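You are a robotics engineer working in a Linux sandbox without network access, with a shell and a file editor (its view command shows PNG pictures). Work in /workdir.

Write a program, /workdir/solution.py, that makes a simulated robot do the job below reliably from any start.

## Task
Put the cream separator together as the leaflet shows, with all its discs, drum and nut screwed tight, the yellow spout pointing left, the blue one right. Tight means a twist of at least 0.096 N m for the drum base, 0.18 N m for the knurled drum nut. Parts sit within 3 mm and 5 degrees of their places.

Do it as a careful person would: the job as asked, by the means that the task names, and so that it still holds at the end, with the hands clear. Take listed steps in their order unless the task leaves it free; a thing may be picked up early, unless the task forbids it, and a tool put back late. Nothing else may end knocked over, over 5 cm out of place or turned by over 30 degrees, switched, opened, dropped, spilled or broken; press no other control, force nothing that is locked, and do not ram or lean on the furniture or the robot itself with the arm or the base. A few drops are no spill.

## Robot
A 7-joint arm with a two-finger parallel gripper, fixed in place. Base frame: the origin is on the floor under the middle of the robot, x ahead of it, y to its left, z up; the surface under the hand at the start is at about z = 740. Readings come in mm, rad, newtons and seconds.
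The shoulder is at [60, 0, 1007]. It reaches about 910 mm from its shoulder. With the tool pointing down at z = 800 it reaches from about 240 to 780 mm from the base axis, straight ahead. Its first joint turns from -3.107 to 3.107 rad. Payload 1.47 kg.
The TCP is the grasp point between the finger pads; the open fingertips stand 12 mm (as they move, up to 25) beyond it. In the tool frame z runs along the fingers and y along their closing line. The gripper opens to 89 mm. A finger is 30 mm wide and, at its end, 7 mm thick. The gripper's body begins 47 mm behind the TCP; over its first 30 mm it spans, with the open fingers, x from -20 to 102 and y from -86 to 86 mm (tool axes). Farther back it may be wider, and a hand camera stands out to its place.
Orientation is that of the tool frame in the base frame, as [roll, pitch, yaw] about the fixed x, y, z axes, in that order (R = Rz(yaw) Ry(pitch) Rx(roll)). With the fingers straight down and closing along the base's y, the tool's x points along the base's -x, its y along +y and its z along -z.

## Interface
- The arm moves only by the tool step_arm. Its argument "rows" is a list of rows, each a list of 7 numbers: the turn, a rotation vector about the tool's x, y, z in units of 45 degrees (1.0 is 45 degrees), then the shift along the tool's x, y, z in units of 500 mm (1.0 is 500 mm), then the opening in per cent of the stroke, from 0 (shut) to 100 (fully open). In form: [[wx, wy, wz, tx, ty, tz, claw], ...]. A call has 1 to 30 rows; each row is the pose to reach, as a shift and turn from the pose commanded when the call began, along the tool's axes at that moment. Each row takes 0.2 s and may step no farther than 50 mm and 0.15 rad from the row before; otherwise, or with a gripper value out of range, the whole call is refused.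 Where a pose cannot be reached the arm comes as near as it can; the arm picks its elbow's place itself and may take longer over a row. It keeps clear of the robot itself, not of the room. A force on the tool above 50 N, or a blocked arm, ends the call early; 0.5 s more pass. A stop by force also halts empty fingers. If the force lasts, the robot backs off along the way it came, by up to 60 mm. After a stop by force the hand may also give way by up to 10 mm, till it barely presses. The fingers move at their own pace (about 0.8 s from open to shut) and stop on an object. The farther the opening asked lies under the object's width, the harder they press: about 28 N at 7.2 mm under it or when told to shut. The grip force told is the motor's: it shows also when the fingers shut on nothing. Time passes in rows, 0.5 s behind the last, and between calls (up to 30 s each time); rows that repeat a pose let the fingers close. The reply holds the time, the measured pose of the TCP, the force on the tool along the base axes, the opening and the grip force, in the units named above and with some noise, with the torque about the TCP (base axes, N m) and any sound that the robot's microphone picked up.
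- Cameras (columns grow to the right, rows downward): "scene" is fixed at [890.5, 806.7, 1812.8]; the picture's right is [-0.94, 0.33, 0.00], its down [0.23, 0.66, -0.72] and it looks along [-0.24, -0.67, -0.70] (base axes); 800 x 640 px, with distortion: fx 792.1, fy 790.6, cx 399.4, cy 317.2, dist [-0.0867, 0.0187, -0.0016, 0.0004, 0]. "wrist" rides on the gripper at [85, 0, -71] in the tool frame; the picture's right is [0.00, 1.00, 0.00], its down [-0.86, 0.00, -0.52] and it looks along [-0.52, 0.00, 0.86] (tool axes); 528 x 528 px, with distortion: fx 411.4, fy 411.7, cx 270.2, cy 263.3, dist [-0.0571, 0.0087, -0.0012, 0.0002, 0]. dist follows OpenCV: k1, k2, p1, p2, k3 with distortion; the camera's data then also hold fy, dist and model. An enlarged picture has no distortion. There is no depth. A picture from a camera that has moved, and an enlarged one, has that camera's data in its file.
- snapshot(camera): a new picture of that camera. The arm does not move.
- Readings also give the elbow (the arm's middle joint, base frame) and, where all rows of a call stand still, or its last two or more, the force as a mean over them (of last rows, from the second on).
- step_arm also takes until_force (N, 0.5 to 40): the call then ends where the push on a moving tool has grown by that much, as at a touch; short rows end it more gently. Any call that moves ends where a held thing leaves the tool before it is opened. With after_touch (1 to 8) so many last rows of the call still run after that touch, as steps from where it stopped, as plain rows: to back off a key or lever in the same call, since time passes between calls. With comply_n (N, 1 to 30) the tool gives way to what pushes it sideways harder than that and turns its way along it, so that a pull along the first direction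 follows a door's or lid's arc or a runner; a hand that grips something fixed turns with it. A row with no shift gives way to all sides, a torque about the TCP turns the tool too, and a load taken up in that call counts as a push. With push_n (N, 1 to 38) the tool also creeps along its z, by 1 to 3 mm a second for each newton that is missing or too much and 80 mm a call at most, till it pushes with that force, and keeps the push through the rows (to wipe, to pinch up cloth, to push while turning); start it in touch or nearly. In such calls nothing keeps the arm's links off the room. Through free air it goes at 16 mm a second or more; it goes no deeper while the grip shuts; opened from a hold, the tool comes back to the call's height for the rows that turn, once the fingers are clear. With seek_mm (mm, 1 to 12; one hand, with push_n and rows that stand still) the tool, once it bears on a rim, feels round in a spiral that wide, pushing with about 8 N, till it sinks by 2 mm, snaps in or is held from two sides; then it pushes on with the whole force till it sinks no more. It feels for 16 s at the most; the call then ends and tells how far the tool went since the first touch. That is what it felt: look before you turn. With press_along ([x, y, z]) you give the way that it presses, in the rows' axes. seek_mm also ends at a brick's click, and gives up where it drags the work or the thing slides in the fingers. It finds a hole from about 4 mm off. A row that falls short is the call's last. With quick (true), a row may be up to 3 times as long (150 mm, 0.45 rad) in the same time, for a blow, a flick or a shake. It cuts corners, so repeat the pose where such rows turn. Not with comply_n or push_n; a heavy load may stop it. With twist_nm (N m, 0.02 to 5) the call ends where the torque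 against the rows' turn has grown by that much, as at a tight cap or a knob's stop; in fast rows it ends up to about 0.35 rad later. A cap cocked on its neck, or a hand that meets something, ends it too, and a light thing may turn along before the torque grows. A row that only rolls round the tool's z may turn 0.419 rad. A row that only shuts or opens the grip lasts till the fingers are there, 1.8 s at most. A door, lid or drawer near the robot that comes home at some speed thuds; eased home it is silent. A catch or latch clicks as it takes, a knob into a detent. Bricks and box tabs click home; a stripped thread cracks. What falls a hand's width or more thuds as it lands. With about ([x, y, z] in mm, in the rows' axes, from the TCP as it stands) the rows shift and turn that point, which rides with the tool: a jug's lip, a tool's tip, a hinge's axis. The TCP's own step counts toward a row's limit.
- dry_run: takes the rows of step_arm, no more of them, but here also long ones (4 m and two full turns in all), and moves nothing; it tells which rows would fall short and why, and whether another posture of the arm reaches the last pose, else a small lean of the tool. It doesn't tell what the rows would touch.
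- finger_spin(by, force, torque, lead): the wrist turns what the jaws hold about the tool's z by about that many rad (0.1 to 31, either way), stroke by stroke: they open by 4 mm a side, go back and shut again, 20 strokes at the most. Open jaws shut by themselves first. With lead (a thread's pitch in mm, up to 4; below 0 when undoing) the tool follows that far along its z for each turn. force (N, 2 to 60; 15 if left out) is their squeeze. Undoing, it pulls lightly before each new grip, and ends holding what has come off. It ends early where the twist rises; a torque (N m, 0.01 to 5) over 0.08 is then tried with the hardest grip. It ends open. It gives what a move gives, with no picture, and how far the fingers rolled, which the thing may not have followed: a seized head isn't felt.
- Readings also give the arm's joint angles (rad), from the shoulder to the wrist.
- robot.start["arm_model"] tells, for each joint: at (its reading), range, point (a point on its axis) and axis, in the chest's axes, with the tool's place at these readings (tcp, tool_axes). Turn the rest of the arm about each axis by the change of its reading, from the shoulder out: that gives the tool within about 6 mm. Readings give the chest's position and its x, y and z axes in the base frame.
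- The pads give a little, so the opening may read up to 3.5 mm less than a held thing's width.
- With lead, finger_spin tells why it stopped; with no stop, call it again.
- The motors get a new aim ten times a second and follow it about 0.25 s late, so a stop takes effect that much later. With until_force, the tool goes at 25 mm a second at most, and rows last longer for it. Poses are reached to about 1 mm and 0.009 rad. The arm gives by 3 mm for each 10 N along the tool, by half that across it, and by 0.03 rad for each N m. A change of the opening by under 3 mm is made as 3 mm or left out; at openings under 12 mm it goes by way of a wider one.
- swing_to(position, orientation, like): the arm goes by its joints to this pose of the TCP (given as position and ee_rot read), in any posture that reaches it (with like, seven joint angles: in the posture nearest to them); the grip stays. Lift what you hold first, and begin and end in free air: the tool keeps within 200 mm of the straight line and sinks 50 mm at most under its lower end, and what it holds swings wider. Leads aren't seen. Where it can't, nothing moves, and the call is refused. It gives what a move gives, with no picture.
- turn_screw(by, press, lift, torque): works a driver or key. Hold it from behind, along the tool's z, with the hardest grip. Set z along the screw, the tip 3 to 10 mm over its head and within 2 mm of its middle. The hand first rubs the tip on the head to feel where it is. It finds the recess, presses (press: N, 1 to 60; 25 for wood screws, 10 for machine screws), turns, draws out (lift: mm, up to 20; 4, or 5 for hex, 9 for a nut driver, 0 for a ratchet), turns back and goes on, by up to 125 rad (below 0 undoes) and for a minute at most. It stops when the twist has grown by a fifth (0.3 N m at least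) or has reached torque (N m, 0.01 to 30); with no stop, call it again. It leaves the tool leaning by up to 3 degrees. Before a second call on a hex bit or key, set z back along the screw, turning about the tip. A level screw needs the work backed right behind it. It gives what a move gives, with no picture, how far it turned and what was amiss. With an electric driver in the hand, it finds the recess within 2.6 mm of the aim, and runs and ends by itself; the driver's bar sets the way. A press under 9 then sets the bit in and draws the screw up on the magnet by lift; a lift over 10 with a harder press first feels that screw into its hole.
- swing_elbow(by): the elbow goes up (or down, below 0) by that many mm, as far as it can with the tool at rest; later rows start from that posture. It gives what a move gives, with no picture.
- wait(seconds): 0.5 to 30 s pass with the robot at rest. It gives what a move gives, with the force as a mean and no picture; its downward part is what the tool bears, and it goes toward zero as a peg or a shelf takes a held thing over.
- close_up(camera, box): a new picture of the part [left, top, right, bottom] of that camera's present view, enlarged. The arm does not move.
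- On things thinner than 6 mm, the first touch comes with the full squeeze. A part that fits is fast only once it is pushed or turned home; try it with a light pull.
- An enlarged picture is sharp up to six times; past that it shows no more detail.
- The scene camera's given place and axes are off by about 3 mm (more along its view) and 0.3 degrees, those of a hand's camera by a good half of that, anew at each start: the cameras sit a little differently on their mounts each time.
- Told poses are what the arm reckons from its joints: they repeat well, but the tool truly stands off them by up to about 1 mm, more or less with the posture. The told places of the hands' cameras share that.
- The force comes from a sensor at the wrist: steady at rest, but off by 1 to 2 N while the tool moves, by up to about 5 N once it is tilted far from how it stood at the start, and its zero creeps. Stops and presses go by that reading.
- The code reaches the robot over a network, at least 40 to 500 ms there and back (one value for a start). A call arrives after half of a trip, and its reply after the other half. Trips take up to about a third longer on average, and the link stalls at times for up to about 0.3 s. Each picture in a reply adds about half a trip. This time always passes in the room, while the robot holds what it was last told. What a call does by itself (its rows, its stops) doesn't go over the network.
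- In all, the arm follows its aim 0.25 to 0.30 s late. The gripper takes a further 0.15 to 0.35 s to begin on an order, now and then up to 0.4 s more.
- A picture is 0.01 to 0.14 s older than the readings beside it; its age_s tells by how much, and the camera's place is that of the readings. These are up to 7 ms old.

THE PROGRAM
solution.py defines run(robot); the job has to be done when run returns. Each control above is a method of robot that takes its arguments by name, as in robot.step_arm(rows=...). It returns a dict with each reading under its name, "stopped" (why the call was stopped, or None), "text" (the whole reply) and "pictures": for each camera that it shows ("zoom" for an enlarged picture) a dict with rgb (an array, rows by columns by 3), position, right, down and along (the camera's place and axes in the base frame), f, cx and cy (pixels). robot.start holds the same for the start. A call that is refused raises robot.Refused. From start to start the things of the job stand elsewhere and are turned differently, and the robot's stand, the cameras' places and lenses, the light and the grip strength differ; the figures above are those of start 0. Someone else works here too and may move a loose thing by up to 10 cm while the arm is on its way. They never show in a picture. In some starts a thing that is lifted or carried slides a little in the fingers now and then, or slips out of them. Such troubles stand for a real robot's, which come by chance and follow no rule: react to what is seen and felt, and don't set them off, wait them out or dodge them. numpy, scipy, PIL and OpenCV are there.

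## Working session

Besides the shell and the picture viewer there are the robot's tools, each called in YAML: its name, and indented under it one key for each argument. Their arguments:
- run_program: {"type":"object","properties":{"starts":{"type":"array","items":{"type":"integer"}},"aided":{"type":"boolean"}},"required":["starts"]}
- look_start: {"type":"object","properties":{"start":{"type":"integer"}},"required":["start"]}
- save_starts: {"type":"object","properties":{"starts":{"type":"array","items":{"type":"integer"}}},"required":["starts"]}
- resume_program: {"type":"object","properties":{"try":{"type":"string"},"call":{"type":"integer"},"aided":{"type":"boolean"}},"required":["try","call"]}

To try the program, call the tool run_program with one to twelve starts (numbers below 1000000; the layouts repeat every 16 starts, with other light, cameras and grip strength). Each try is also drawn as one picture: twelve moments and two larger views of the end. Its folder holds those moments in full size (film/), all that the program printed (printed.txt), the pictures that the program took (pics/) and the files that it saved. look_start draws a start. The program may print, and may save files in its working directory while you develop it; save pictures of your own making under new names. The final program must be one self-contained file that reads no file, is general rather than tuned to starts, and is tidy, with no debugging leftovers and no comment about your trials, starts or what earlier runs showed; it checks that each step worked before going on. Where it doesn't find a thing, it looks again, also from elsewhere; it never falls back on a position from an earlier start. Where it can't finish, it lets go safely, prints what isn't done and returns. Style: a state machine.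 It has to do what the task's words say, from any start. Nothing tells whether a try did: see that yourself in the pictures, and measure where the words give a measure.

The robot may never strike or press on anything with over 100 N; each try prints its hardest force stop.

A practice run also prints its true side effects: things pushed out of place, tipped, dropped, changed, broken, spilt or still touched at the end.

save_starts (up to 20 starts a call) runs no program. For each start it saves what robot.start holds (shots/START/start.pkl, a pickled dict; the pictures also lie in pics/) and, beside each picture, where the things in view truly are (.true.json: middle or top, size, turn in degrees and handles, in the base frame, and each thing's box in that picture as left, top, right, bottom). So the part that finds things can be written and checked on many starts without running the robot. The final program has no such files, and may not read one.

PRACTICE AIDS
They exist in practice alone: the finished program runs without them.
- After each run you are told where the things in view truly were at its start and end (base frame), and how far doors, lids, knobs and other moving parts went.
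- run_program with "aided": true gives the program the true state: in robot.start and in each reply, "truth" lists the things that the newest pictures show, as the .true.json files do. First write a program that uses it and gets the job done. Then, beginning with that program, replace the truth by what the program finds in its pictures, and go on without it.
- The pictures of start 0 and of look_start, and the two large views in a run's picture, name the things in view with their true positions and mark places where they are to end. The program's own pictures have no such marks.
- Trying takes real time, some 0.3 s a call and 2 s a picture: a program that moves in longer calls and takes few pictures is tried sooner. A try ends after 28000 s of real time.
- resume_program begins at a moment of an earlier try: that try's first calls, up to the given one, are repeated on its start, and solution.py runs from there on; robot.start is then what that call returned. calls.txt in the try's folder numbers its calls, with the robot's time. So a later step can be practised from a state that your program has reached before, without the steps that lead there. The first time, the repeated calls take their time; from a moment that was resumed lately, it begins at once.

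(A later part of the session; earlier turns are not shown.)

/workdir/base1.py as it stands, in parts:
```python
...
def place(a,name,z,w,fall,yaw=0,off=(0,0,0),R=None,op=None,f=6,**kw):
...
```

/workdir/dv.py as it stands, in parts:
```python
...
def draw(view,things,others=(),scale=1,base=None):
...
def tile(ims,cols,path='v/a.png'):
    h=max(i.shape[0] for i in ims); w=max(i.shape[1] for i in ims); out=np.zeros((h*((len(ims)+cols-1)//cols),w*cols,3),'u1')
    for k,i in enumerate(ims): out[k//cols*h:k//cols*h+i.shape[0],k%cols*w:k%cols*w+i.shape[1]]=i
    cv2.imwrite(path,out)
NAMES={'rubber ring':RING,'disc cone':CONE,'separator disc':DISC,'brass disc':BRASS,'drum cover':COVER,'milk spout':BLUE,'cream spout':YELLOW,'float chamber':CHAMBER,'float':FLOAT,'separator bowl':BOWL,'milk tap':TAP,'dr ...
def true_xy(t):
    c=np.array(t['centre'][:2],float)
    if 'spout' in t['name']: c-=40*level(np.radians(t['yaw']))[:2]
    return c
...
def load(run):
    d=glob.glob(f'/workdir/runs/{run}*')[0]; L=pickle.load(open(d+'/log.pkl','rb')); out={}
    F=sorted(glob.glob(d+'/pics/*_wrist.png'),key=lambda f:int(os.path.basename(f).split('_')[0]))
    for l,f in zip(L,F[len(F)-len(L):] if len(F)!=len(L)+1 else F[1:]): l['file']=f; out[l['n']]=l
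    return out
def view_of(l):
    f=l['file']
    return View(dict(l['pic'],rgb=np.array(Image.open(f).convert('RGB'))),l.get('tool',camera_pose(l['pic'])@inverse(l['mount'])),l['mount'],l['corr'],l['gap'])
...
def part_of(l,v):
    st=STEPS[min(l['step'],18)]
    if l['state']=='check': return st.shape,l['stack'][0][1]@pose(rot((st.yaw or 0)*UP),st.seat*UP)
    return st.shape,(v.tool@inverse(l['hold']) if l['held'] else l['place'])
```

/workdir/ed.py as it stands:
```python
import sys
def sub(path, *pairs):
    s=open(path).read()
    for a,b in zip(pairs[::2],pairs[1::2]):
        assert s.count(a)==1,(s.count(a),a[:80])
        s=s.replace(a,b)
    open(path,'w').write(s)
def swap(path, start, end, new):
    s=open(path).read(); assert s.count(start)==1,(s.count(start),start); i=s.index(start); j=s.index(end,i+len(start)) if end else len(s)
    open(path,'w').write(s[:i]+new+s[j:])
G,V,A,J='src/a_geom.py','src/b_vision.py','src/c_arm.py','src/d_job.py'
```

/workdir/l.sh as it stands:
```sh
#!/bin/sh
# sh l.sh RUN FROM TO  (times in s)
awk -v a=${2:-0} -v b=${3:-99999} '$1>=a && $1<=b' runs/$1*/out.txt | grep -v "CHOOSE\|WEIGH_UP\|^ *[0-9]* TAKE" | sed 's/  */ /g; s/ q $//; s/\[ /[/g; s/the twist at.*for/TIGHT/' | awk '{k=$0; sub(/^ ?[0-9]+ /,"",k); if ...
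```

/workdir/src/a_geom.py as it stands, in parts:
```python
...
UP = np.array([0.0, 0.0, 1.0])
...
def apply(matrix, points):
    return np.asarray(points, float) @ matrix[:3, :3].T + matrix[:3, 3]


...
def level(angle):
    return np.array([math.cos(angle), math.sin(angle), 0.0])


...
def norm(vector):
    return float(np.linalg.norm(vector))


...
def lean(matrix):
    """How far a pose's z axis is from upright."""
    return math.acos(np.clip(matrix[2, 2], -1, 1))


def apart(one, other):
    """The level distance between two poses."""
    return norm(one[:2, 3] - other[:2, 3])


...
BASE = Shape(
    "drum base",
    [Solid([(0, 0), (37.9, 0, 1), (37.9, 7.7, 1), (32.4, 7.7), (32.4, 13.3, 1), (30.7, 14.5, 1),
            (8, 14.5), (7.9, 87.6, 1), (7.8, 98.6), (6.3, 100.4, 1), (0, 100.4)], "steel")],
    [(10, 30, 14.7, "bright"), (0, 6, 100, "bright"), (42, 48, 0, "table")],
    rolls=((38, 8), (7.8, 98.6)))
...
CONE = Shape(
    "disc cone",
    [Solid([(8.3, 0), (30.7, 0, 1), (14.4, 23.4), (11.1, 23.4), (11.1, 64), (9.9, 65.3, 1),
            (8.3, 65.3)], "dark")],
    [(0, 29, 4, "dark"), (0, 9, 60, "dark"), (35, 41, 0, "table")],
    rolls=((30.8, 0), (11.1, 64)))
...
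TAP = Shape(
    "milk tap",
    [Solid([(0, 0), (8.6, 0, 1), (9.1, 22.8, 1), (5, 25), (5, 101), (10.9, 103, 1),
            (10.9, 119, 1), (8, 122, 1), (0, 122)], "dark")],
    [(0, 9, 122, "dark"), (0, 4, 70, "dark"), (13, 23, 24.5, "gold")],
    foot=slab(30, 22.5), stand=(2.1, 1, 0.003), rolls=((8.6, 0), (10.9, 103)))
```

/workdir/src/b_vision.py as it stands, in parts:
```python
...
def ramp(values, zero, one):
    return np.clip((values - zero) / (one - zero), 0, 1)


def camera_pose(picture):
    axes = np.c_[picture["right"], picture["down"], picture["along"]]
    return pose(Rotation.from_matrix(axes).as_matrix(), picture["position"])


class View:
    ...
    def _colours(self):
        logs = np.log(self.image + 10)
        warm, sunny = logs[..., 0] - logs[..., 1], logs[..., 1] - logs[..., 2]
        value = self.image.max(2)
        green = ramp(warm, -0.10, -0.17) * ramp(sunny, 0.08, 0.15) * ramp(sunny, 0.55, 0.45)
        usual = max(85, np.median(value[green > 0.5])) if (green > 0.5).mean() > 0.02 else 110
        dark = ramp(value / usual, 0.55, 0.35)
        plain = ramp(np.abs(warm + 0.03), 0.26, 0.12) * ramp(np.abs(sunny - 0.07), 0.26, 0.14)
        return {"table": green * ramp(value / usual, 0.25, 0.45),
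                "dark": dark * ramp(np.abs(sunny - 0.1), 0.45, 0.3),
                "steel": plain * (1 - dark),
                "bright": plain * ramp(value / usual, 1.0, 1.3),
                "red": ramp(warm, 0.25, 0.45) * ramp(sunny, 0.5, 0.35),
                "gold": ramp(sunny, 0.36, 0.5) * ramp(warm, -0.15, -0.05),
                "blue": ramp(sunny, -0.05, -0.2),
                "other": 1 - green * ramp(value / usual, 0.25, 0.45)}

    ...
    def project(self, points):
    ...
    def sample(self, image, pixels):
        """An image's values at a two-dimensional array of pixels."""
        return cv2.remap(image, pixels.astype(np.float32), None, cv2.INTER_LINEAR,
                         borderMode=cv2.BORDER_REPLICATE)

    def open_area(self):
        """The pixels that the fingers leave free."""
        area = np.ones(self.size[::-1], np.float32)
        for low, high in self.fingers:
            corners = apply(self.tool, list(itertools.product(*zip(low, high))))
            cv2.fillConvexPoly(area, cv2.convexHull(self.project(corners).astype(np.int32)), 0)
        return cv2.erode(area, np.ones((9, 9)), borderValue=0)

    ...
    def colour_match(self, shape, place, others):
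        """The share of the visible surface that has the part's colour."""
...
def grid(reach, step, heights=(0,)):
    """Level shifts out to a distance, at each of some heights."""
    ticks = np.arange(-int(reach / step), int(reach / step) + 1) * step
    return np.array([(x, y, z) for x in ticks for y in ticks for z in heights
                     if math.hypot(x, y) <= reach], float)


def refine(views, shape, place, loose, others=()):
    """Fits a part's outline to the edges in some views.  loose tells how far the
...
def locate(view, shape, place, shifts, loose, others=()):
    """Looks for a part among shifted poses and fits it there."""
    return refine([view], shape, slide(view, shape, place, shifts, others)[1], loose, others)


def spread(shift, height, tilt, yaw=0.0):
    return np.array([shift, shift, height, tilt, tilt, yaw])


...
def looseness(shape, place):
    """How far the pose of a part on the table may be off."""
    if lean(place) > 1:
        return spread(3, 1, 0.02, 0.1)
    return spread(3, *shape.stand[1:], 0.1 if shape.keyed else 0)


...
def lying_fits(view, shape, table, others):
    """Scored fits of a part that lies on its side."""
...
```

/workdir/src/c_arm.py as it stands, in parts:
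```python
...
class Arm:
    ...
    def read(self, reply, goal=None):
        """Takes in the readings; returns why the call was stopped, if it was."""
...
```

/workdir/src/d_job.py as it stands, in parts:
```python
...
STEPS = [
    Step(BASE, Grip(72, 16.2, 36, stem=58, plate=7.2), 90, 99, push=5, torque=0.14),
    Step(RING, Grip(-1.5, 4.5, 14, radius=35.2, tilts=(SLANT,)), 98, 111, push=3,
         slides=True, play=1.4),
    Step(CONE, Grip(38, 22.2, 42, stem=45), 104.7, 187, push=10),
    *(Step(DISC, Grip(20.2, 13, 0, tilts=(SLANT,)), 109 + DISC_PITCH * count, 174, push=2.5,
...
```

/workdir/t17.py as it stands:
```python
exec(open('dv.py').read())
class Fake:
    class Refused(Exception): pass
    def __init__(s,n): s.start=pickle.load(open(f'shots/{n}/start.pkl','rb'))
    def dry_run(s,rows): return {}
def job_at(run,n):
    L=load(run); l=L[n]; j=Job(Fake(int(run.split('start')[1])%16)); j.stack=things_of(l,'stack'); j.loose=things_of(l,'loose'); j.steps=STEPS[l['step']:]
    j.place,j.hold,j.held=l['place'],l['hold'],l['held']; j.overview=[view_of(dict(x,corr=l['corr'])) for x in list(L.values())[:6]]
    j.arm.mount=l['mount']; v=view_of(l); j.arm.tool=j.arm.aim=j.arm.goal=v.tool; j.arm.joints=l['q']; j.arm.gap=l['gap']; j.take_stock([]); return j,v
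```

View /workdir/v/a.png

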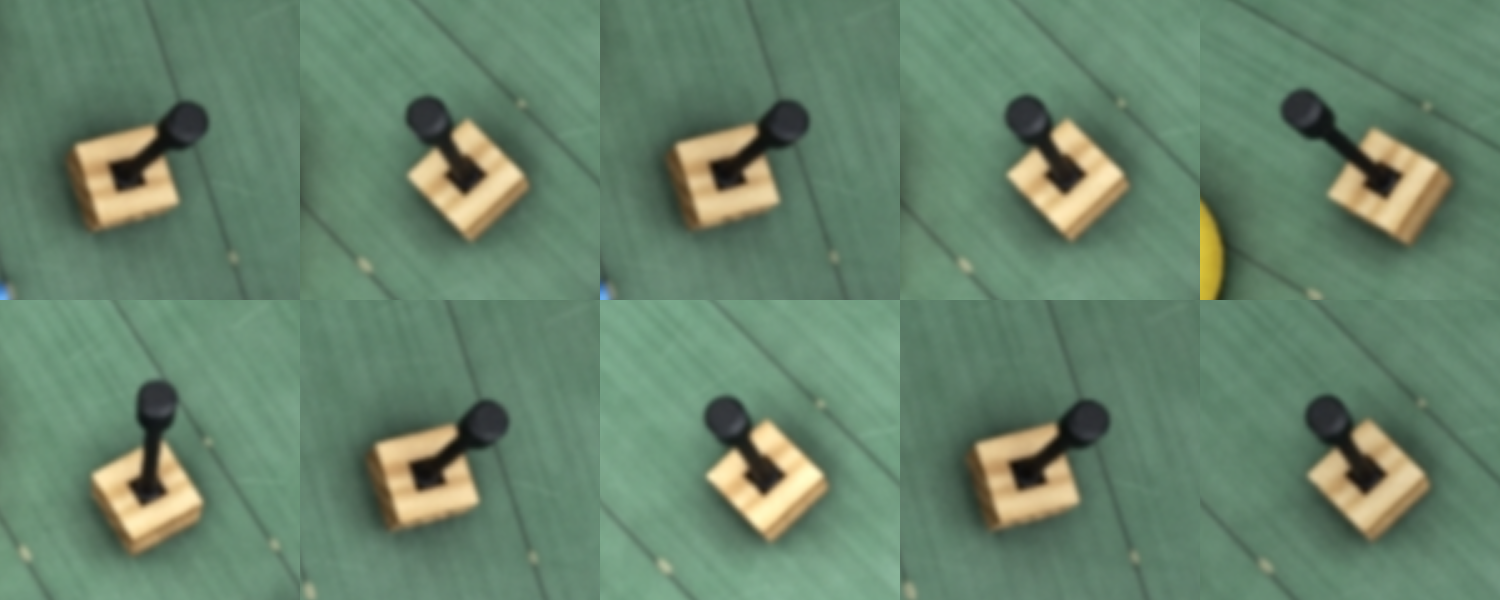

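```bash
cd /workdir && cat > t29.py <<'EOF'
# colour margins: table colour, and each mark's match at the true place (best view), per run
exec(open('/workdir/t17.py').read())
def mark_scores(v,shape,xy):
    out=[]
    for inner,outer,h,c in shape.marks:
        g=grid(outer,1.0); g=g[np.hypot(g[:,0],g[:,1])>=inner]+[*xy,740+h]; px=v.project(g)[None]
        a=v.sample(v.open_area(),px); out.append(float((v.sample(v.colours[c],px)*a).sum()/max(a.sum(),0.7*a.size)))
    return np.array(out)
for run in sys.argv[1:]:
    L=list(load(run).values()); corr=L[-1]['corr']; V=[view_of(dict(l,corr=corr)) for l in L[:6]]
    v=V[2]; lg=np.log(v.image+10); m=v.colours['table']>.5
    o='%s tab w%.2f s%.2f v%3.0f |'%(run[2]+run[9:].rjust(3),np.median((lg[...,0]-lg[...,1])[m]),np.median((lg[...,1]-lg[...,2])[m]),np.median(v.image.max(2)[m]))
    T={}
    for l in L[:6]:
        for t in l['truth']:
            if t['name'] in NAMES and t.get('tilt',0)<20: T[(t['name'],round(t['centre'][0]/9),round(t['centre'][1]/9))]=(NAMES[t['name']],true_xy(t))
    for l in L:
        if l['state']=='take' and l['step'] in(12,18): T[l['step']]=(STEPS[l['step']].shape,l['place'][:2,3])
    if 'start20' in run: T[18]=(TAP,np.array([598,-355.]))
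    best={}
    for sh,xy in T.values():
        s=max((mark_scores(v,sh,xy) for v in V),key=lambda s:np.clip(s,.02,1).prod()); g=np.clip(s,.02,1).prod()**(1/len(s))
        if sh not in best or g<best[sh][0]: best[sh]=(g,s)
    print(o,' '.join('%s %.2f%s'%(sh.name.split()[-1][:4] if 'brass' not in sh.name else 'brs',g,str(s.round(1).tolist()) if g<.7 else '') for sh,(g,s) in best.items()))
EOF
python3 t29.py $(ls runs | grep "^02[345]")
```

```text
3  0 tab w-0.22 s0.22 v127 | ring 0.75 cone 0.98 disc 0.77 brs 0.75 cove 0.93 spou 0.90 spou 0.70[1.0, 0.5] cham 0.95 floa 0.91 bowl 0.78 nut 0.83 tap 0.41[0.8, 0.8, 0.1]
3  1 tab w-0.24 s0.24 v109 | ring 0.95 cone 0.99 disc 0.85 brs 0.81 cove 0.99 spou 0.82 spou 0.77 cham 0.94 floa 0.86 bowl 0.88 nut 0.75 tap 0.46[0.8, 1.0, 0.1]
3  3 tab w-0.28 s0.21 v128 | ring 0.81 cone 0.99 disc 0.82 brs 0.73 cove 0.91 spou 0.86 spou 0.76 cham 0.98 floa 0.97 bowl 0.93
3  4 tab w-0.18 s0.30 v 88 | ring 0.52[0.7, 0.4] cone 0.98 disc 0.79 brs 0.81 cove 0.93 spou 0.88 spou 0.51[1.0, 0.3] cham 0.89 floa 0.83 bowl 0.77 nut 0.83 tap 0.67[0.8, 0.7, 0.5]
4 10 tab w-0.27 s0.21 v104 | ring 0.85 cone 0.99 disc 0.86 brs 0.75 cove 0.91 spou 0.88 spou 0.79 cham 0.96 floa 0.95 bowl 0.93 nut 0.76 tap 0.37[0.7, 1.0, 0.1]
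4 11 tab w-0.19 s0.30 v 92 | ring 0.66[0.7, 0.6] cone 0.94 disc 0.85 brs 0.87 cove 0.95 spou 0.89 spou 0.58[1.0, 0.3] cham 0.94 floa 0.80 bowl 0.90 nut 0.81 tap 0.73
4  2 tab w-0.28 s0.23 v100 | ring 0.79 cone 0.94 disc 0.87 brs 0.74 cove 0.92 spou 0.77 spou 0.64[1.0, 0.4] cham 0.97 floa 0.93 bowl 0.88 nut 0.72 tap 0.47[0.8, 0.9, 0.1]
4  3 tab w-0.28 s0.21 v128 | ring 0.83 cone 0.98 disc 0.82 brs 0.74 cove 0.94 spou 0.87 spou 0.76 cham 0.97 floa 0.96 bowl 0.90 nut 0.76 tap 0.34[0.6, 0.8, 0.1]
4  6 tab w-0.18 s0.30 v100 | ring 0.61[0.9, 0.4] cone 0.89 disc 0.84 brs 0.81 cove 0.92 spou 0.85 spou 0.61[1.0, 0.4] cham 0.90 floa 0.78 bowl 0.91 nut 0.61[0.3, 1.0, 0.8] tap 0.69[0.7, 0.8, 0.6]
4  7 tab w-0.21 s0.31 v 96 | ring 0.83 cone 0.99 disc 0.90 brs 0.88 cove 0.97 spou 0.97 spou 0.71 cham 0.98 floa 0.93 bowl 0.93 nut 0.07[0.0, 0.0, 1.0] tap 0.76
4  8 tab w-0.22 s0.23 v110 | ring 0.79 cone 0.99 disc 0.92 brs 0.79 cove 0.98 spou 0.96 spou 0.81 cham 0.99 floa 0.97 bowl 0.92
4  9 tab w-0.22 s0.32 v115 | ring 0.67[0.7, 0.7] cone 0.91 disc 0.79 brs 0.75 cove 0.81 spou 0.89 spou 0.65[1.0, 0.4] cham 0.91 floa 0.84 bowl 0.82 nut 0.63[0.3, 1.0, 0.9] tap 0.68[0.7, 0.8, 0.6]
5 16 tab w-0.17 s0.29 v118 | ring 0.47[1.0, 0.2] cone 0.81 disc 0.89 brs 0.86 cove 0.94 spou 0.78 spou 0.61[1.0, 0.4] cham 0.80 floa 0.57[1.0, 0.3] bowl 0.81 nut 0.69[0.7, 1.0, 0.4] tap 0.58[0.8, 0.8, 0.3]
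5 17 tab w-0.21 s0.28 v 80 | ring 0.87 cone 0.97 disc 0.88 brs 0.90 cove 0.93 spou 0.71 spou 0.56[1.0, 0.3] cham 0.88 floa 0.79 bowl 0.93 nut 0.77 tap 0.64[0.7, 0.9, 0.4]
5 20 tab w-0.27 s0.16 v114 | ring 0.69[1.0, 0.5] cone 0.97 disc 0.54[0.7, 0.4, 0.6] brs 0.63[0.5, 0.7, 0.7] cove 0.95 spou 0.72 spou 0.81 cham 0.96 floa 0.90 bowl 0.79 nut 0.56[0.6, 0.4, 0.8] tap 0.24[0.8, 0.9, 0.0]
5 21 tab w-0.24 s0.32 v 87 | ring 0.77 cone 0.98 disc 0.79 brs 0.90 cove 0.93 spou 0.88 spou 0.69[1.0, 0.5] cham 0.91 floa 0.89 bowl 0.90 nut 0.88 tap 0.75
5 24 tab w-0.22 s0.19 v117 | ring 0.73 cone 0.98 disc 0.89 brs 0.69[0.5, 0.9, 0.8] cove 0.95 spou 0.81 spou 0.79 cham 0.94 floa 0.91 bowl 0.89 nut 0.43[0.6, 0.2, 0.9] tap 0.30[1.0, 0.8, 0.0]
5 28 tab w-0.22 s0.24 v 91 | ring 0.85 cone 0.99 disc 0.90 brs 0.92 cove 0.97 spou 0.87 spou 0.75 cham 0.96 floa 0.94 bowl 0.92 nut 0.83 tap 0.51[0.7, 0.9, 0.2]
5 29 tab w-0.26 s0.24 v 94 | ring 0.77 cone 0.97 disc 0.85 brs 0.79 cove 0.95 spou 0.93 spou 0.71 cham 0.97 floa 0.91 bowl 0.94 nut 0.79 tap 0.52[0.7, 1.0, 0.2]
5 30 tab w-0.25 s0.18 v113 | ring 0.75 cone 0.97 disc 0.80 brs 0.81 cove 0.91 spou 0.76 spou 0.80 cham 0.94 floa 0.87 bowl 0.88
5 31 tab w-0.22 s0.26 v122 | ring 0.74 cone 0.93 disc 0.83 brs 0.83 cove 0.95 spou 0.92 spou 0.80 cham 0.94 floa 0.82 bowl 0.79 nut 0.83 tap 0.47[0.9, 0.8, 0.2]
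```

```bash
cd /workdir && cat > t30.py <<'EOF'
# table colour per view, and part colours after balancing
exec(open('/workdir/t17.py').read())
def feat(im): lg=np.log(im+10); return lg[...,0]-lg[...,1],lg[...,1]-lg[...,2]
for run in sys.argv[1:]:
    L=list(load(run).values()); o=[]
    for l in L[::max(1,len(L)//14)]:
        im=np.array(Image.open(l['file']).convert('RGB'),np.float32); w,s=feat(im); m=(w<-.12)&(s>.08)&(s<.5)&(im.max(2)>40)
        o.append('%.0f/%.0f/%.0f(%.0f)'%(-100*np.median(w[m]),100*np.median(s[m]),np.median(im.max(2)[m]),10*m.mean()))
    print(run[2]+run[9:].rjust(3),*o)
EOF
python3 t30.py 025_start16 025_start20 025_start17 025_start21 024_start3 024_start9 025_start24
```

```text
5 16 16/29/126(5) 14/26/118(2) 17/29/124(5) 16/28/118(5) 13/26/129(3) 16/28/120(7) 18/30/117(7) 18/30/123(8) 18/30/119(8) 17/29/120(7) 14/28/107(4) 14/27/94(3) 14/29/117(4) 16/28/124(5) 16/27/116(5)
5 20 28/16/160(2) 25/13/140(4) 24/13/134(6) 25/13/151(8) 26/13/164(8) 26/13/169(8) 24/12/172(3) 28/17/138(3) 25/12/150(5) 24/13/156(3) 28/16/152(4) 28/16/169(4) 28/16/162(3) 28/16/164(3) 28/16/152(3)
5 17 22/28/95(2) 18/26/79(4) 18/26/83(4) 18/26/79(4) 20/28/72(5) 20/28/76(3) 15/22/99(2) 21/28/94(8) 19/28/76(4) 20/26/73(6) 21/26/102(6) 18/25/97(3) 19/28/81(4) 19/25/95(3) 21/28/94(5)
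5 21 24/32/107(2) 18/27/93(2) 17/24/89(2) 20/30/91(5) 22/30/106(3) 17/24/93(2) 23/32/100(8) 22/30/112(3) 23/32/104(9) 17/24/100(2) 22/30/83(6) 19/27/117(3) 20/31/105(3) 22/32/102(5) 21/31/110(7)
4  3 29/22/131(2) 25/18/147(4) 29/21/130(5) 27/19/125(6) 23/16/161(3) 28/21/114(8) 25/18/150(3) 28/20/134(5) 24/17/158(3) 27/19/132(8) 24/17/162(3) 26/20/110(5) 26/19/150(3) 27/20/138(7) 28/21/140(3)
4  9 23/32/113(2) 20/31/101(5) 21/30/123(6) 19/31/113(5) 22/33/92(7) 20/33/101(5) 21/31/116(7) 22/31/112(6) 21/33/100(7) 20/31/100(6) 21/30/117(6) 20/30/116(4) 19/30/123(3) 21/32/112(4) 19/30/94(4)
5 24 24/20/120(2) 23/19/106(5) 23/19/116(5) 24/19/100(7) 23/19/97(6) 22/17/98(5) 23/19/110(8) 24/19/110(8) 21/17/131(8) 21/16/137(8) 20/16/123(3) 20/16/118(4) 22/17/111(5) 21/17/104(4) 22/17/104(5)
```

```bash
cd /workdir && cp -r src src_025 && python3 - <<'EOF'
from ed import *
swap(V,'''        logs = np.log(self.image + 10)
        warm, sunny''','''        dark = ramp(value / usual''','''        """How much each pixel has of each colour, with the table as the measure of the light."""
        warm, sunny = hues(self.image)
        table = (warm < -0.12) & (sunny > 0.08) & (sunny < 0.5)
        cast, usual = 0.0, 110.0
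        if table.mean() > 0.02:
            cast = np.median((warm + sunny)[table])
            usual = max(85.0, np.median(self.image[table, 1]))
        balanced = np.minimum(self.image * np.exp(np.float32([-cast / 2, 0, cast / 2])), 238)
        warm, sunny = hues(balanced)
        value = balanced.max(2)
        green = ramp(warm, -0.10, -0.17) * ramp(sunny, 0.08, 0.15) * ramp(sunny, 0.55, 0.45)
''')
sub(V,'''def camera_pose(picture):''','''def hues(image):
    """How far red outweighs green, and green blue."""
    logs = np.log(image + 10)
    return logs[..., 0] - logs[..., 1], logs[..., 1] - logs[..., 2]


def camera_pose(picture):''',
'''                "blue": ramp(sunny, -0.05, -0.2),
''','''                "wood": ramp(warm, 0.0, 0.07) * ramp(sunny, 0.1, 0.2),
                "blue": ramp(sunny, -0.05, -0.2),
''')
sub(G,'(13, 23, 24.5, "gold")','(13, 23, 24.5, "wood")')
EOF
python3 t29.py $(ls runs | grep "^02[345]")
```

```text
3  0 tab w-0.22 s0.22 v127 | ring 0.75 cone 0.98 disc 0.77 brs 0.75 cove 0.93 spou 0.90 spou 0.70[1.0, 0.5] cham 0.95 floa 0.91 bowl 0.78 nut 0.83 tap 0.87
3  1 tab w-0.24 s0.24 v109 | ring 0.95 cone 0.99 disc 0.86 brs 0.81 cove 0.99 spou 0.82 spou 0.77 cham 0.94 floa 0.86 bowl 0.88 nut 0.75 tap 0.92
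3  3 tab w-0.28 s0.21 v128 | ring 0.79 cone 0.99 disc 0.86 brs 0.74 cove 0.92 spou 0.89 spou 0.75 cham 0.98 floa 0.95 bowl 0.93
3  4 tab w-0.18 s0.30 v 87 | ring 0.60[0.8, 0.4] cone 0.99 disc 0.77 brs 0.79 cove 0.94 spou 0.91 spou 0.66[1.0, 0.4] cham 0.94 floa 0.90 bowl 0.79 nut 0.84 tap 0.85
4 10 tab w-0.27 s0.21 v104 | ring 0.83 cone 0.99 disc 0.89 brs 0.76 cove 0.92 spou 0.91 spou 0.77 cham 0.95 floa 0.93 bowl 0.92 nut 0.75 tap 0.88
4 11 tab w-0.19 s0.30 v 92 | ring 0.73 cone 0.95 disc 0.85 brs 0.86 cove 0.96 spou 0.91 spou 0.73 cham 0.96 floa 0.92 bowl 0.93 nut 0.82 tap 0.89
4  2 tab w-0.28 s0.23 v100 | ring 0.77 cone 0.94 disc 0.89 brs 0.75 cove 0.93 spou 0.79 spou 0.62[1.0, 0.4] cham 0.96 floa 0.92 bowl 0.89 nut 0.71 tap 0.89
4  3 tab w-0.28 s0.21 v128 | ring 0.81 cone 0.98 disc 0.85 brs 0.75 cove 0.94 spou 0.90 spou 0.74 cham 0.97 floa 0.95 bowl 0.90 nut 0.76 tap 0.82
4  6 tab w-0.17 s0.30 v 99 | ring 0.80 cone 0.98 disc 0.85 brs 0.81 cove 0.93 spou 0.94 spou 0.73 cham 0.95 floa 0.89 bowl 0.94 nut 0.68[0.3, 1.0, 1.0] tap 0.85
4  7 tab w-0.21 s0.31 v 96 | ring 0.87 cone 1.00 disc 0.89 brs 0.87 cove 0.98 spou 0.97 spou 0.74 cham 0.98 floa 0.96 bowl 0.95 nut 0.07[0.0, 0.0, 1.0] tap 0.89
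4  8 tab w-0.22 s0.23 v110 | ring 0.80 cone 0.99 disc 0.92 brs 0.79 cove 0.98 spou 0.96 spou 0.81 cham 0.99 floa 0.98 bowl 0.92
4  9 tab w-0.22 s0.32 v114 | ring 0.69[0.7, 0.7] cone 0.91 disc 0.78 brs 0.75 cove 0.81 spou 0.88 spou 0.68[1.0, 0.5] cham 0.93 floa 0.88 bowl 0.86 nut 0.65[0.3, 1.0, 1.0] tap 0.84
5 16 tab w-0.16 s0.29 v117 | ring 0.76 cone 1.00 disc 0.91 brs 0.78 cove 0.96 spou 0.96 spou 0.78 cham 0.98 floa 0.93 bowl 0.84 nut 0.88 tap 0.89
5 17 tab w-0.21 s0.28 v 80 | ring 0.88 cone 0.98 disc 0.88 brs 0.90 cove 0.93 spou 0.71 spou 0.62[1.0, 0.4] cham 0.89 floa 0.81 bowl 0.93 nut 0.78 tap 0.86
5 20 tab w-0.27 s0.16 v114 | ring 0.75 cone 0.99 disc 0.58[0.7, 0.3, 0.8] brs 0.68[0.5, 0.8, 0.8] cove 0.96 spou 0.90 spou 0.80 cham 0.99 floa 0.92 bowl 0.78 nut 0.62[0.6, 0.4, 1.0] tap 0.88
5 21 tab w-0.23 s0.32 v 86 | ring 0.78 cone 0.98 disc 0.78 brs 0.90 cove 0.92 spou 0.88 spou 0.73 cham 0.92 floa 0.90 bowl 0.90 nut 0.89 tap 0.84
5 24 tab w-0.22 s0.19 v117 | ring 0.69[1.0, 0.5] cone 0.98 disc 0.90 brs 0.71 cove 0.95 spou 0.88 spou 0.77 cham 0.94 floa 0.89 bowl 0.89 nut 0.50[0.5, 0.3, 0.9] tap 0.91
5 28 tab w-0.22 s0.24 v 91 | ring 0.85 cone 0.99 disc 0.90 brs 0.92 cove 0.97 spou 0.87 spou 0.76 cham 0.96 floa 0.95 bowl 0.92 nut 0.83 tap 0.87
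5 29 tab w-0.26 s0.24 v 94 | ring 0.77 cone 0.96 disc 0.87 brs 0.79 cove 0.95 spou 0.93 spou 0.71 cham 0.97 floa 0.90 bowl 0.94 nut 0.79 tap 0.87
5 30 tab w-0.25 s0.18 v113 | ring 0.74 cone 0.98 disc 0.82 brs 0.81 cove 0.91 spou 0.78 spou 0.77 cham 0.93 floa 0.85 bowl 0.91
5 31 tab w-0.22 s0.26 v122 | ring 0.78 cone 0.94 disc 0.82 brs 0.83 cove 0.95 spou 0.94 spou 0.82 cham 0.94 floa 0.83 bowl 0.79 nut 0.80 tap 0.88
```

```bash
cd /workdir && cat > t31.py <<'EOF'
exec(open('/workdir/t17.py').read())
ims=[]
for run in sys.argv[1:]:
    L=list(load(run).values()); corr=L[-1]['corr']; V=[view_of(dict(l,corr=corr)) for l in L[:6]]
    for st,key in((12,'gold'),(10,'gold'),(3,'bright')):
        p=[l['place'] for l in L if l['state']=='take' and l['step']==st][0]; sh=STEPS[st].shape
        v=min(V,key=lambda v:norm(v.project(p[:3,3])-[264,200])); x,y=v.project(apply(p,sh.top*UP)).astype(int); c=np.s_[y-25:y+25,x-25:x+25]
        ims+=[cv2.resize(v.image[c][:,:,::-1].astype('u1'),None,fx=4,fy=4),cv2.resize((np.dstack([v.colours['dark'][c],v.colours[key][c],v.colours['steel'][c]*0])*255).astype('u1'),None,fx=4,fy=4)]
        if st==12: print(run,v.sample(v.image,v.project(apply(p,[12.3*level(a)+12.6*UP for a in range(6)]))[None])[0].round().tolist())
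tile(ims,6)
EOF
python3 t31.py 025_start20 025_start24 024_start6 024_start9
```

```text
025_start20 [[255.0, 254.0, 162.0], [253.0, 252.0, 159.0], [255.0, 253.0, 157.0], [255.0, 255.0, 166.0], [255.0, 254.0, 169.0], [255.0, 255.0, 169.0]]
025_start24 [[239.0, 233.0, 158.0], [242.0, 235.0, 159.0], [245.0, 240.0, 162.0], [244.0, 241.0, 167.0], [243.0, 243.0, 174.0], [246.0, 244.0, 175.0]]
024_start6 [[214.0, 170.0, 76.0], [226.0, 185.0, 85.0], [222.0, 182.0, 85.0], [221.0, 181.0, 85.0], [219.0, 178.0, 81.0], [215.0, 170.0, 77.0]]
024_start9 [[186.0, 163.0, 75.0], [188.0, 164.0, 78.0], [181.0, 160.0, 78.0], [178.0, 156.0, 74.0], [177.0, 148.0, 64.0], [171.0, 146.0, 65.0]]
```

View /workdir/v/a.png

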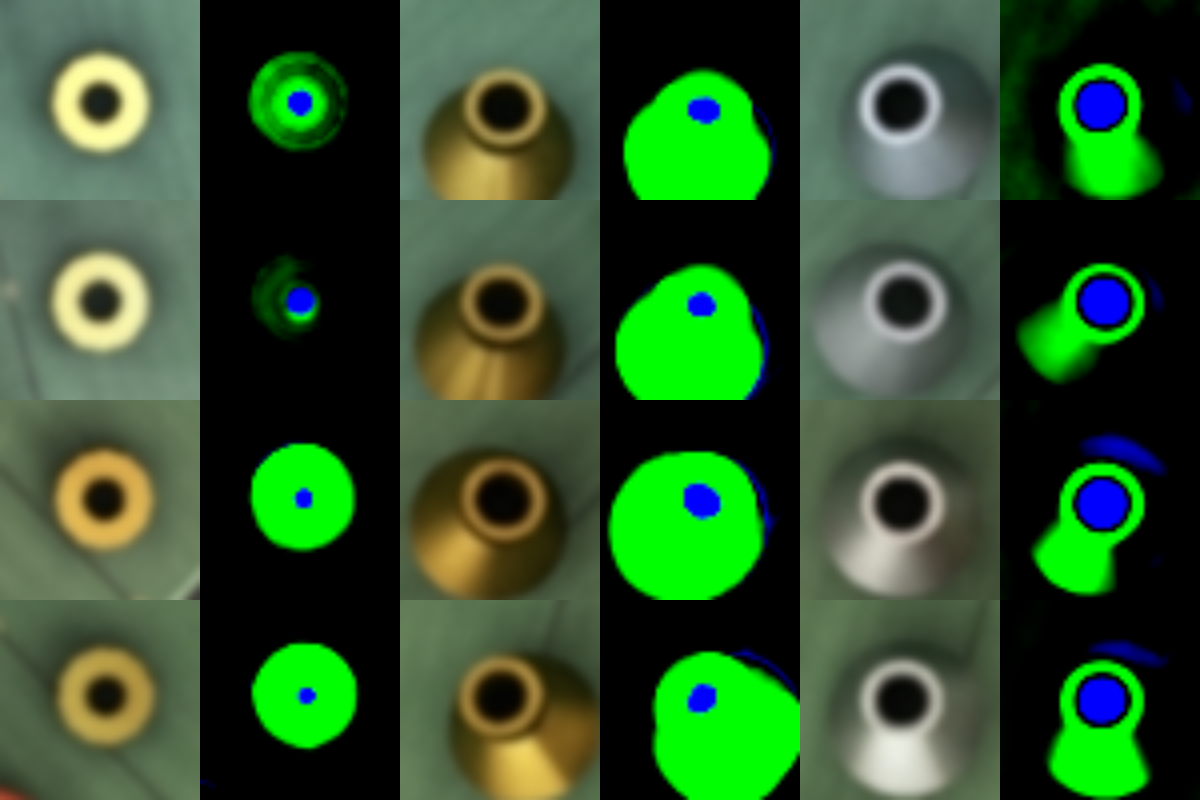

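```bash
cd /workdir && python3 - <<'EOF'
from ed import *
sub(V,'''                "gold": ramp(sunny, 0.36, 0.5) * ramp(warm, -0.15, -0.05),
''','''                "gold": ramp(sunny + 0.2 * glare, 0.36, 0.5) * ramp(warm, -0.15, -0.05),
''','''        value = balanced.max(2)
''','''        value = balanced.max(2)
        glare = ramp(value, 190, 235)
''')
EOF
python3 t29.py 025_start20 025_start24 025_start16 | cut -c1-220
cat > t32.py <<'EOF'
# all lying candidates in survey/search views
exec(open('/workdir/t17.py').read())
for run in sys.argv[1:]:
    L=list(load(run).values()); corr=L[-1]['corr']; o=[]
    j,_=job_at(run,[l['n'] for l in L if l['state']=='approach'][0])
    base=[l['place'] for l in L if l['state']=='take'][0]; H=j.stack[:1]
    fixed=H+[t for t in j.loose if t[0] not in (TAP,CONE)]
    for l in L[:6]:
        v=view_of(dict(l,corr=corr))
        for sh in (BASE,CONE,TAP):
            for s,f in lying_fits(v,sh,740,fixed):
                side=np.cross(f.place[:3,2],UP); mid=apply(f.place,sh.top/2*UP)*[1,1,0]+740*UP
                tb=[v.sample(v.colours['table'],v.project(mid+k*side*(sh.radius+8)+grid(6,2))[None]).mean().round(1) for k in(1,-1)]
                o.append('%s%s s%.2f c%.2f t%.1f/%.1f'%(sh.name[-4:],'!TRUE' if sh is BASE and apart(f.place,base)<12 else '',f.support,v.colour_match(sh,f.place,fixed),*tb))
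    print(run[2]+run[9:].rjust(3),'; '.join(o),flush=True)
EOF
(python3 t32.py 025_start20 025_start24 025_start16 025_start28 025_start29 025_start30 > v/o1.txt &) ; python3 t32.py 025_start31 024_start2 024_start3 024_start6 024_start9 024_start10; sleep 5; cat v/o1.txt
```

```text
5 20 tab w-0.27 s0.16 v114 | ring 0.75 cone 0.99 disc 0.58[0.7, 0.3, 0.8] brs 0.68[0.5, 0.8, 0.8] cove 0.96 spou 0.90 spou 0.80 cham 0.99 floa 0.92 bowl 0.78 nut 0.83 tap 0.88
5 24 tab w-0.22 s0.19 v117 | ring 0.69[1.0, 0.5] cone 0.98 disc 0.90 brs 0.71 cove 0.95 spou 0.88 spou 0.77 cham 0.94 floa 0.89 bowl 0.89 nut 0.80 tap 0.91
5 16 tab w-0.16 s0.29 v117 | ring 0.76 cone 1.00 disc 0.91 brs 0.78 cove 0.96 spou 0.96 spou 0.78 cham 0.98 floa 0.93 bowl 0.84 nut 0.89 tap 0.89
5 31 cone s0.57 c0.02 t0.0/0.0; cone s0.76 c0.27 t1.0/1.0; cone s0.59 c0.00 t1.0/1.0; cone s0.62 c0.16 t0.0/0.1; cone s0.63 c0.01 t0.0/0.0;  tap s0.62 c0.52 t0.3/0.0; base!TRUE s0.59 c0.81 t1.0/1.0; base!TRUE s0.67 c0.99 t1.0/1.0; base!TRUE s0.66 c0.98 t1.0/1.0; cone s0.56 c0.68 t0.0/0.0; cone s0.56 c0.21 t0.0/0.0
4  2 cone s0.59 c0.00 t1.0/1.0; cone s0.56 c0.23 t0.8/0.9;  tap s0.59 c0.44 t0.0/0.0; base!TRUE s0.69 c0.97 t1.0/1.0; cone s0.63 c0.00 t0.5/1.0; base!TRUE s0.76 c0.74 t1.0/1.0; cone s0.58 c0.08 t0.0/0.0
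4  3 base!TRUE s0.64 c0.96 t0.0/1.0; cone s0.62 c0.02 t1.0/1.0; base!TRUE s0.74 c0.99 t0.0/1.0; cone s0.67 c0.29 t0.8/1.0; cone s0.66 c0.29 t0.8/1.0; cone s0.62 c0.14 t0.1/0.0
4  6 cone s0.71 c0.22 t1.0/1.0; cone s0.56 c0.02 t1.0/1.0; cone s0.71 c0.23 t1.0/1.0;  tap s0.55 c0.22 t1.0/0.0; base!TRUE s0.66 c0.75 t1.0/1.0; base!TRUE s0.66 c0.75 t1.0/1.0; cone s0.56 c0.41 t0.0/1.0; base!TRUE s0.67 c0.92 t1.0/1.0; cone s0.67 c0.97 t1.0/1.0; cone s0.62 c0.92 t0.0/0.0; cone s0.58 c0.00 t1.0/1.0
4  9 base!TRUE s0.69 c0.99 t1.0/1.0; base!TRUE s0.66 c0.97 t1.0/1.0; cone s0.55 c0.12 t1.0/0.0
4 10 cone s0.58 c0.92 t0.0/0.0; cone s0.57 c0.82 t0.0/0.0; base!TRUE s0.66 c0.95 t1.0/1.0; base!TRUE s0.64 c0.82 t1.0/1.0; cone s0.59 c0.09 t0.0/1.0; cone s0.66 c0.27 t1.0/1.0; cone s0.68 c0.27 t1.0/1.0
5 20  tap s0.57 c0.36 t0.0/1.0; cone s0.59 c0.08 t1.0/0.0; cone s0.65 c0.31 t0.9/1.0; cone s0.65 c0.31 t0.9/1.0; cone s0.56 c0.26 t0.5/1.0
5 24 cone s0.57 c0.04 t0.0/0.0; cone s0.57 c0.18 t1.0/0.0; cone s0.63 c0.31 t0.9/0.9
5 16 cone s0.59 c0.26 t1.0/0.4; cone s0.61 c0.26 t1.0/0.4;  tap s0.58 c0.07 t1.0/0.1; base!TRUE s0.77 c0.69 t1.0/1.0;  tap s0.63 c0.06 t1.0/1.0; base!TRUE s0.64 c0.92 t1.0/1.0; cone s0.56 c0.17 t1.0/0.0
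5 28 cone s0.75 c0.29 t1.0/1.0; cone s0.74 c0.29 t1.0/1.0; cone s0.56 c0.16 t0.0/1.0;  tap s0.63 c0.25 t0.7/1.0;  tap s0.65 c0.52 t0.5/0.0; base!TRUE s0.73 c0.66 t1.0/1.0; base!TRUE s0.69 c0.91 t1.0/1.0; cone s0.66 c0.86 t0.0/0.0; cone s0.66 c0.14 t1.0/1.0
5 29 cone s0.57 c0.61 t0.0/0.0; cone s0.64 c0.91 t0.0/0.0; cone s0.63 c0.75 t0.0/0.0; base!TRUE s0.75 c0.96 t1.0/1.0;  tap s0.59 c0.76 t0.0/1.0; base!TRUE s0.72 c0.93 t1.0/1.0; base s0.56 c0.99 t0.0/1.0; cone s0.60 c0.51 t1.0/1.0; cone s0.63 c0.15 t0.0/0.3; cone s0.73 c0.27 t1.0/1.0; cone s0.65 c0.00 t1.0/0.6;  tap s0.57 c0.19 t0.0/1.0; cone s0.56 c0.03 t0.0/0.0;  tap s0.67 c0.03 t0.9/1.0
5 30 cone s0.60 c0.82 t0.0/0.0; base!TRUE s0.74 c0.99 t1.0/1.0; cone s0.69 c0.12 t0.9/1.0; base!TRUE s0.64 c0.97 t1.0/1.0; cone s0.56 c0.28 t0.6/1.0; cone s0.56 c0.11 t0.6/0.9; cone s0.57 c0.19 t1.0/0.9; cone s0.60 c0.22 t1.0/0.8
```

```bash
cd /workdir && sh l.sh 025_start24 90 520 140 | head -80
```

```text
 149 stock 17 of 19
 199 stock 19 of 19
 199 APPROACH drum base #111
 199 plan r 494 swivel 2.09 tilt -0.80
 226 fit #116 base s0.54 v1.00 d[-0.9 -1.7 -0.4] lean 103.5 rot 2.1 
 226 fit #116 base s0.69 v1.00 d[-1.6 -1.7 -0.4] lean 102.5 rot 2.8 
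 230 fit #120 base s0.70 v0.97 d[0.1 -0.3 0.4] lean 101.8 rot 0.9 
 230 fit #120 base s0.71 v0.97 d[0.1 -0.3 0.4] lean 101.8 rot 0.9 
 235 lower free z 37.3 F [1. -0.7 0.1]
 236 fit #124 base s0.63 v0.94 d[0.2 0.1 -0.4] lean 102.2 rot 0.8 
 236 fit #124 base s0.57 v0.94 d[-1.4 0.8 -0. ] lean 102.3 rot 0.4 
 239 grip (0.0,) 15.2
 242 fit #128 base s0.70 v0.81 d[0.4 0.1 -0.8] lean 102.2 rot 0.4 
 242 SET_DOWN drum base #128
 251 fit #132 base s0.40 v0.83 d[0.4 0.5 0.2] lean 108.5 rot 0.1 
 251 fit #132 base s0.63 v0.85 d[1.4 0.6 -1.7] lean 108.7 rot 3.1 
 256 lower TOUCH z 36.5 F [0. -0.2 -1.7]
 258 grip (36,) 36.0
 260 SEARCH drum base #135
 265 stock 19 of 19
 265 APPROACH drum base #139
 265 plan r 672 swivel -1.49 tilt 0.79
 274 fit #144 base s0.53 v1.00 d[-0.6 -0.1 -0.5] lean 108.1 rot 0.3 
 274 fit #144 base s0.64 v1.00 d[-0.7 -0.7 -1.1] lean 108.1 rot 1.4 
 278 fit #148 base s0.43 v1.00 d[0.4 -0.3 0.6] lean 108.4 rot 0.2 
 278 fit #148 base s0.51 v1.00 d[1.7 1.5 0.7] lean 108.3 rot 0.4 
 285 lower free z 38.4 F [0.6 -0.8 0.9]
 286 fit #152 base s0.29 v1.00 d[-1.1 -0.3 0.3] lean 108.2 rot 0.6 
 286 fit #152 base s0.68 v1.00 d[-1.7 -1.9 -1. ] lean 108.1 rot 0.3 
 286 !! Setback it has shifted
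 286 RECOVER drum base #152 q [1.2 1.1 -0.2 1.1 -0.6 1.2 2. ]
 288 grip (36,) 36.0
 290 SEARCH drum base #154
 296 stock 18 of 19
 328 stock 19 of 19
 328 APPROACH drum base #182
 328 plan r 667 swivel -1.45 tilt 0.79
 355 fit #188 base s0.61 v1.00 d[-0.4 1.3 -0.4] lean 108.2 rot 1.0 
 355 fit #188 base s0.61 v1.00 d[-0.3 1.3 -0.7] lean 108.2 rot 1.3 
 359 fit #192 base s0.53 v1.00 d[0.4 -0.1 0.8] lean 109.0 rot 0.8 
 359 fit #192 base s0.54 v1.00 d[0.5 -0.2 0.4] lean 109.0 rot 0.8 
 367 lower free z 37.9 F [0.4 -0.9 1.1]
 368 fit #197 base s0.66 v1.00 d[-0.2 0. -0.8] lean 108.1 rot 0.9 
 371 grip (0.0,) 15.6
 374 fit #201 base s0.77 v0.78 d[-0.6 -0.3 -1. ] lean 108.0 rot 1.8 
 374 SET_DOWN drum base #201
 382 fit #205 base s0.68 v0.78 d[-0.1 -0.2 -0.1] lean 14.1 rot 0.2 
 382 fit #205 base s0.68 v0.78 d[-0. -0.2 -0. ] lean 14.1 rot 0.2 
 387 lower TOUCH z 8.8 F [-1.9 0. 1. ]
 389 grip (36,) 36.4
 391 SEARCH drum base #208
 397 stock 19 of 19
 397 APPROACH drum base #212
 397 plan r 496 swivel 0.29 tilt -0.00
 404 fit #217 base s0.87 v1.00 d[-0.8 0.6 0.2] lean 0.0 rot 0.0 
 404 fit #217 base s0.87 v1.00 d[-0.8 0.6 0.1] lean 0.0 rot 0.0 
 408 fit #221 base s0.85 v1.00 d[0.2 0. -0.4] lean 0.1 rot 0.0 
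 412 lower free z 0.0 F [-0.5 0.3 0.2]
 413 fit #225 base s0.82 v1.00 d[-0.2 -0.4 -0.6] lean 0.1 rot 0.0 
 416 grip (0.0,) 15.9
 419 fit #229 base s0.80 v0.79 d[-0.2 -0.3 -0.5] lean 0.1 rot 0.1 
 419 PUT_ON drum base #229
 424 fit #233 base s0.80 v0.79 d[-0.1 -0. -0.1] lean 0.2 rot 0.1 
 424 fit #233 housing s0.78 v0.76 d[0.2 -0.3 -0.2] lean 0.0 rot 0.0 
 424 stack shift [0.2 -0.3 -0.2]
 428 lower free z 107.7 F [-0.5 0.7 -1.9]
 434 lower TOUCH z 94.3 F [-0.2 0.7 -2.2]
 434 SCREW drum base #239
 436 grip (26.2,) 26.4
 499 spin [548.6, 90.3, 928.1] 18.5 None 25.2
```

```bash
cd /workdir && cat > t33.py <<'EOF'
exec(open('/workdir/t17.py').read())
ims=[]
for a in sys.argv[1:]:
    run,ns=a.split(':'); L=load(run)
    for n in ns.split(','):
        n=min(L,key=lambda k:abs(k-int(n))); l=L[n]; v=view_of(l); sh,p=part_of(l,v)
        f=locate(v,sh,p,grid(4,1.0),looseness(sh,p)); f=refine([v],sh,f.place,spread(2,2,.05,.05)); print(run,n,'%.2f'%f.support,f.place[:3,3],math.degrees(lean(f.place)))
        im=draw(v,[f.thing],(),2); x,y=(np.clip(v.project(apply(f.place,sh.top*.4*UP)),125,403)*2).astype(int); ims.append(im[y-250:y+250,x-250:x+250])
tile(ims,3)
EOF
python3 t33.py 025_start24:116,144,148,152,188,197
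```

```text
025_start24 116 0.73 [531.98 218.01 777.38] 102.22394688066984
025_start24 144 0.64 [580.38 438.28 777.03] 108.05265273510948
025_start24 148 0.54 [582.05 440.33 779.7 ] 108.8377638171783
025_start24 152 0.67 [580.22 437.93 777.11] 108.08434203078095
025_start24 188 0.61 [580.16 438.17 777.01] 108.04058231738726
025_start24 197 0.66 [580.34 438.11 776.97] 108.05566273255683
```

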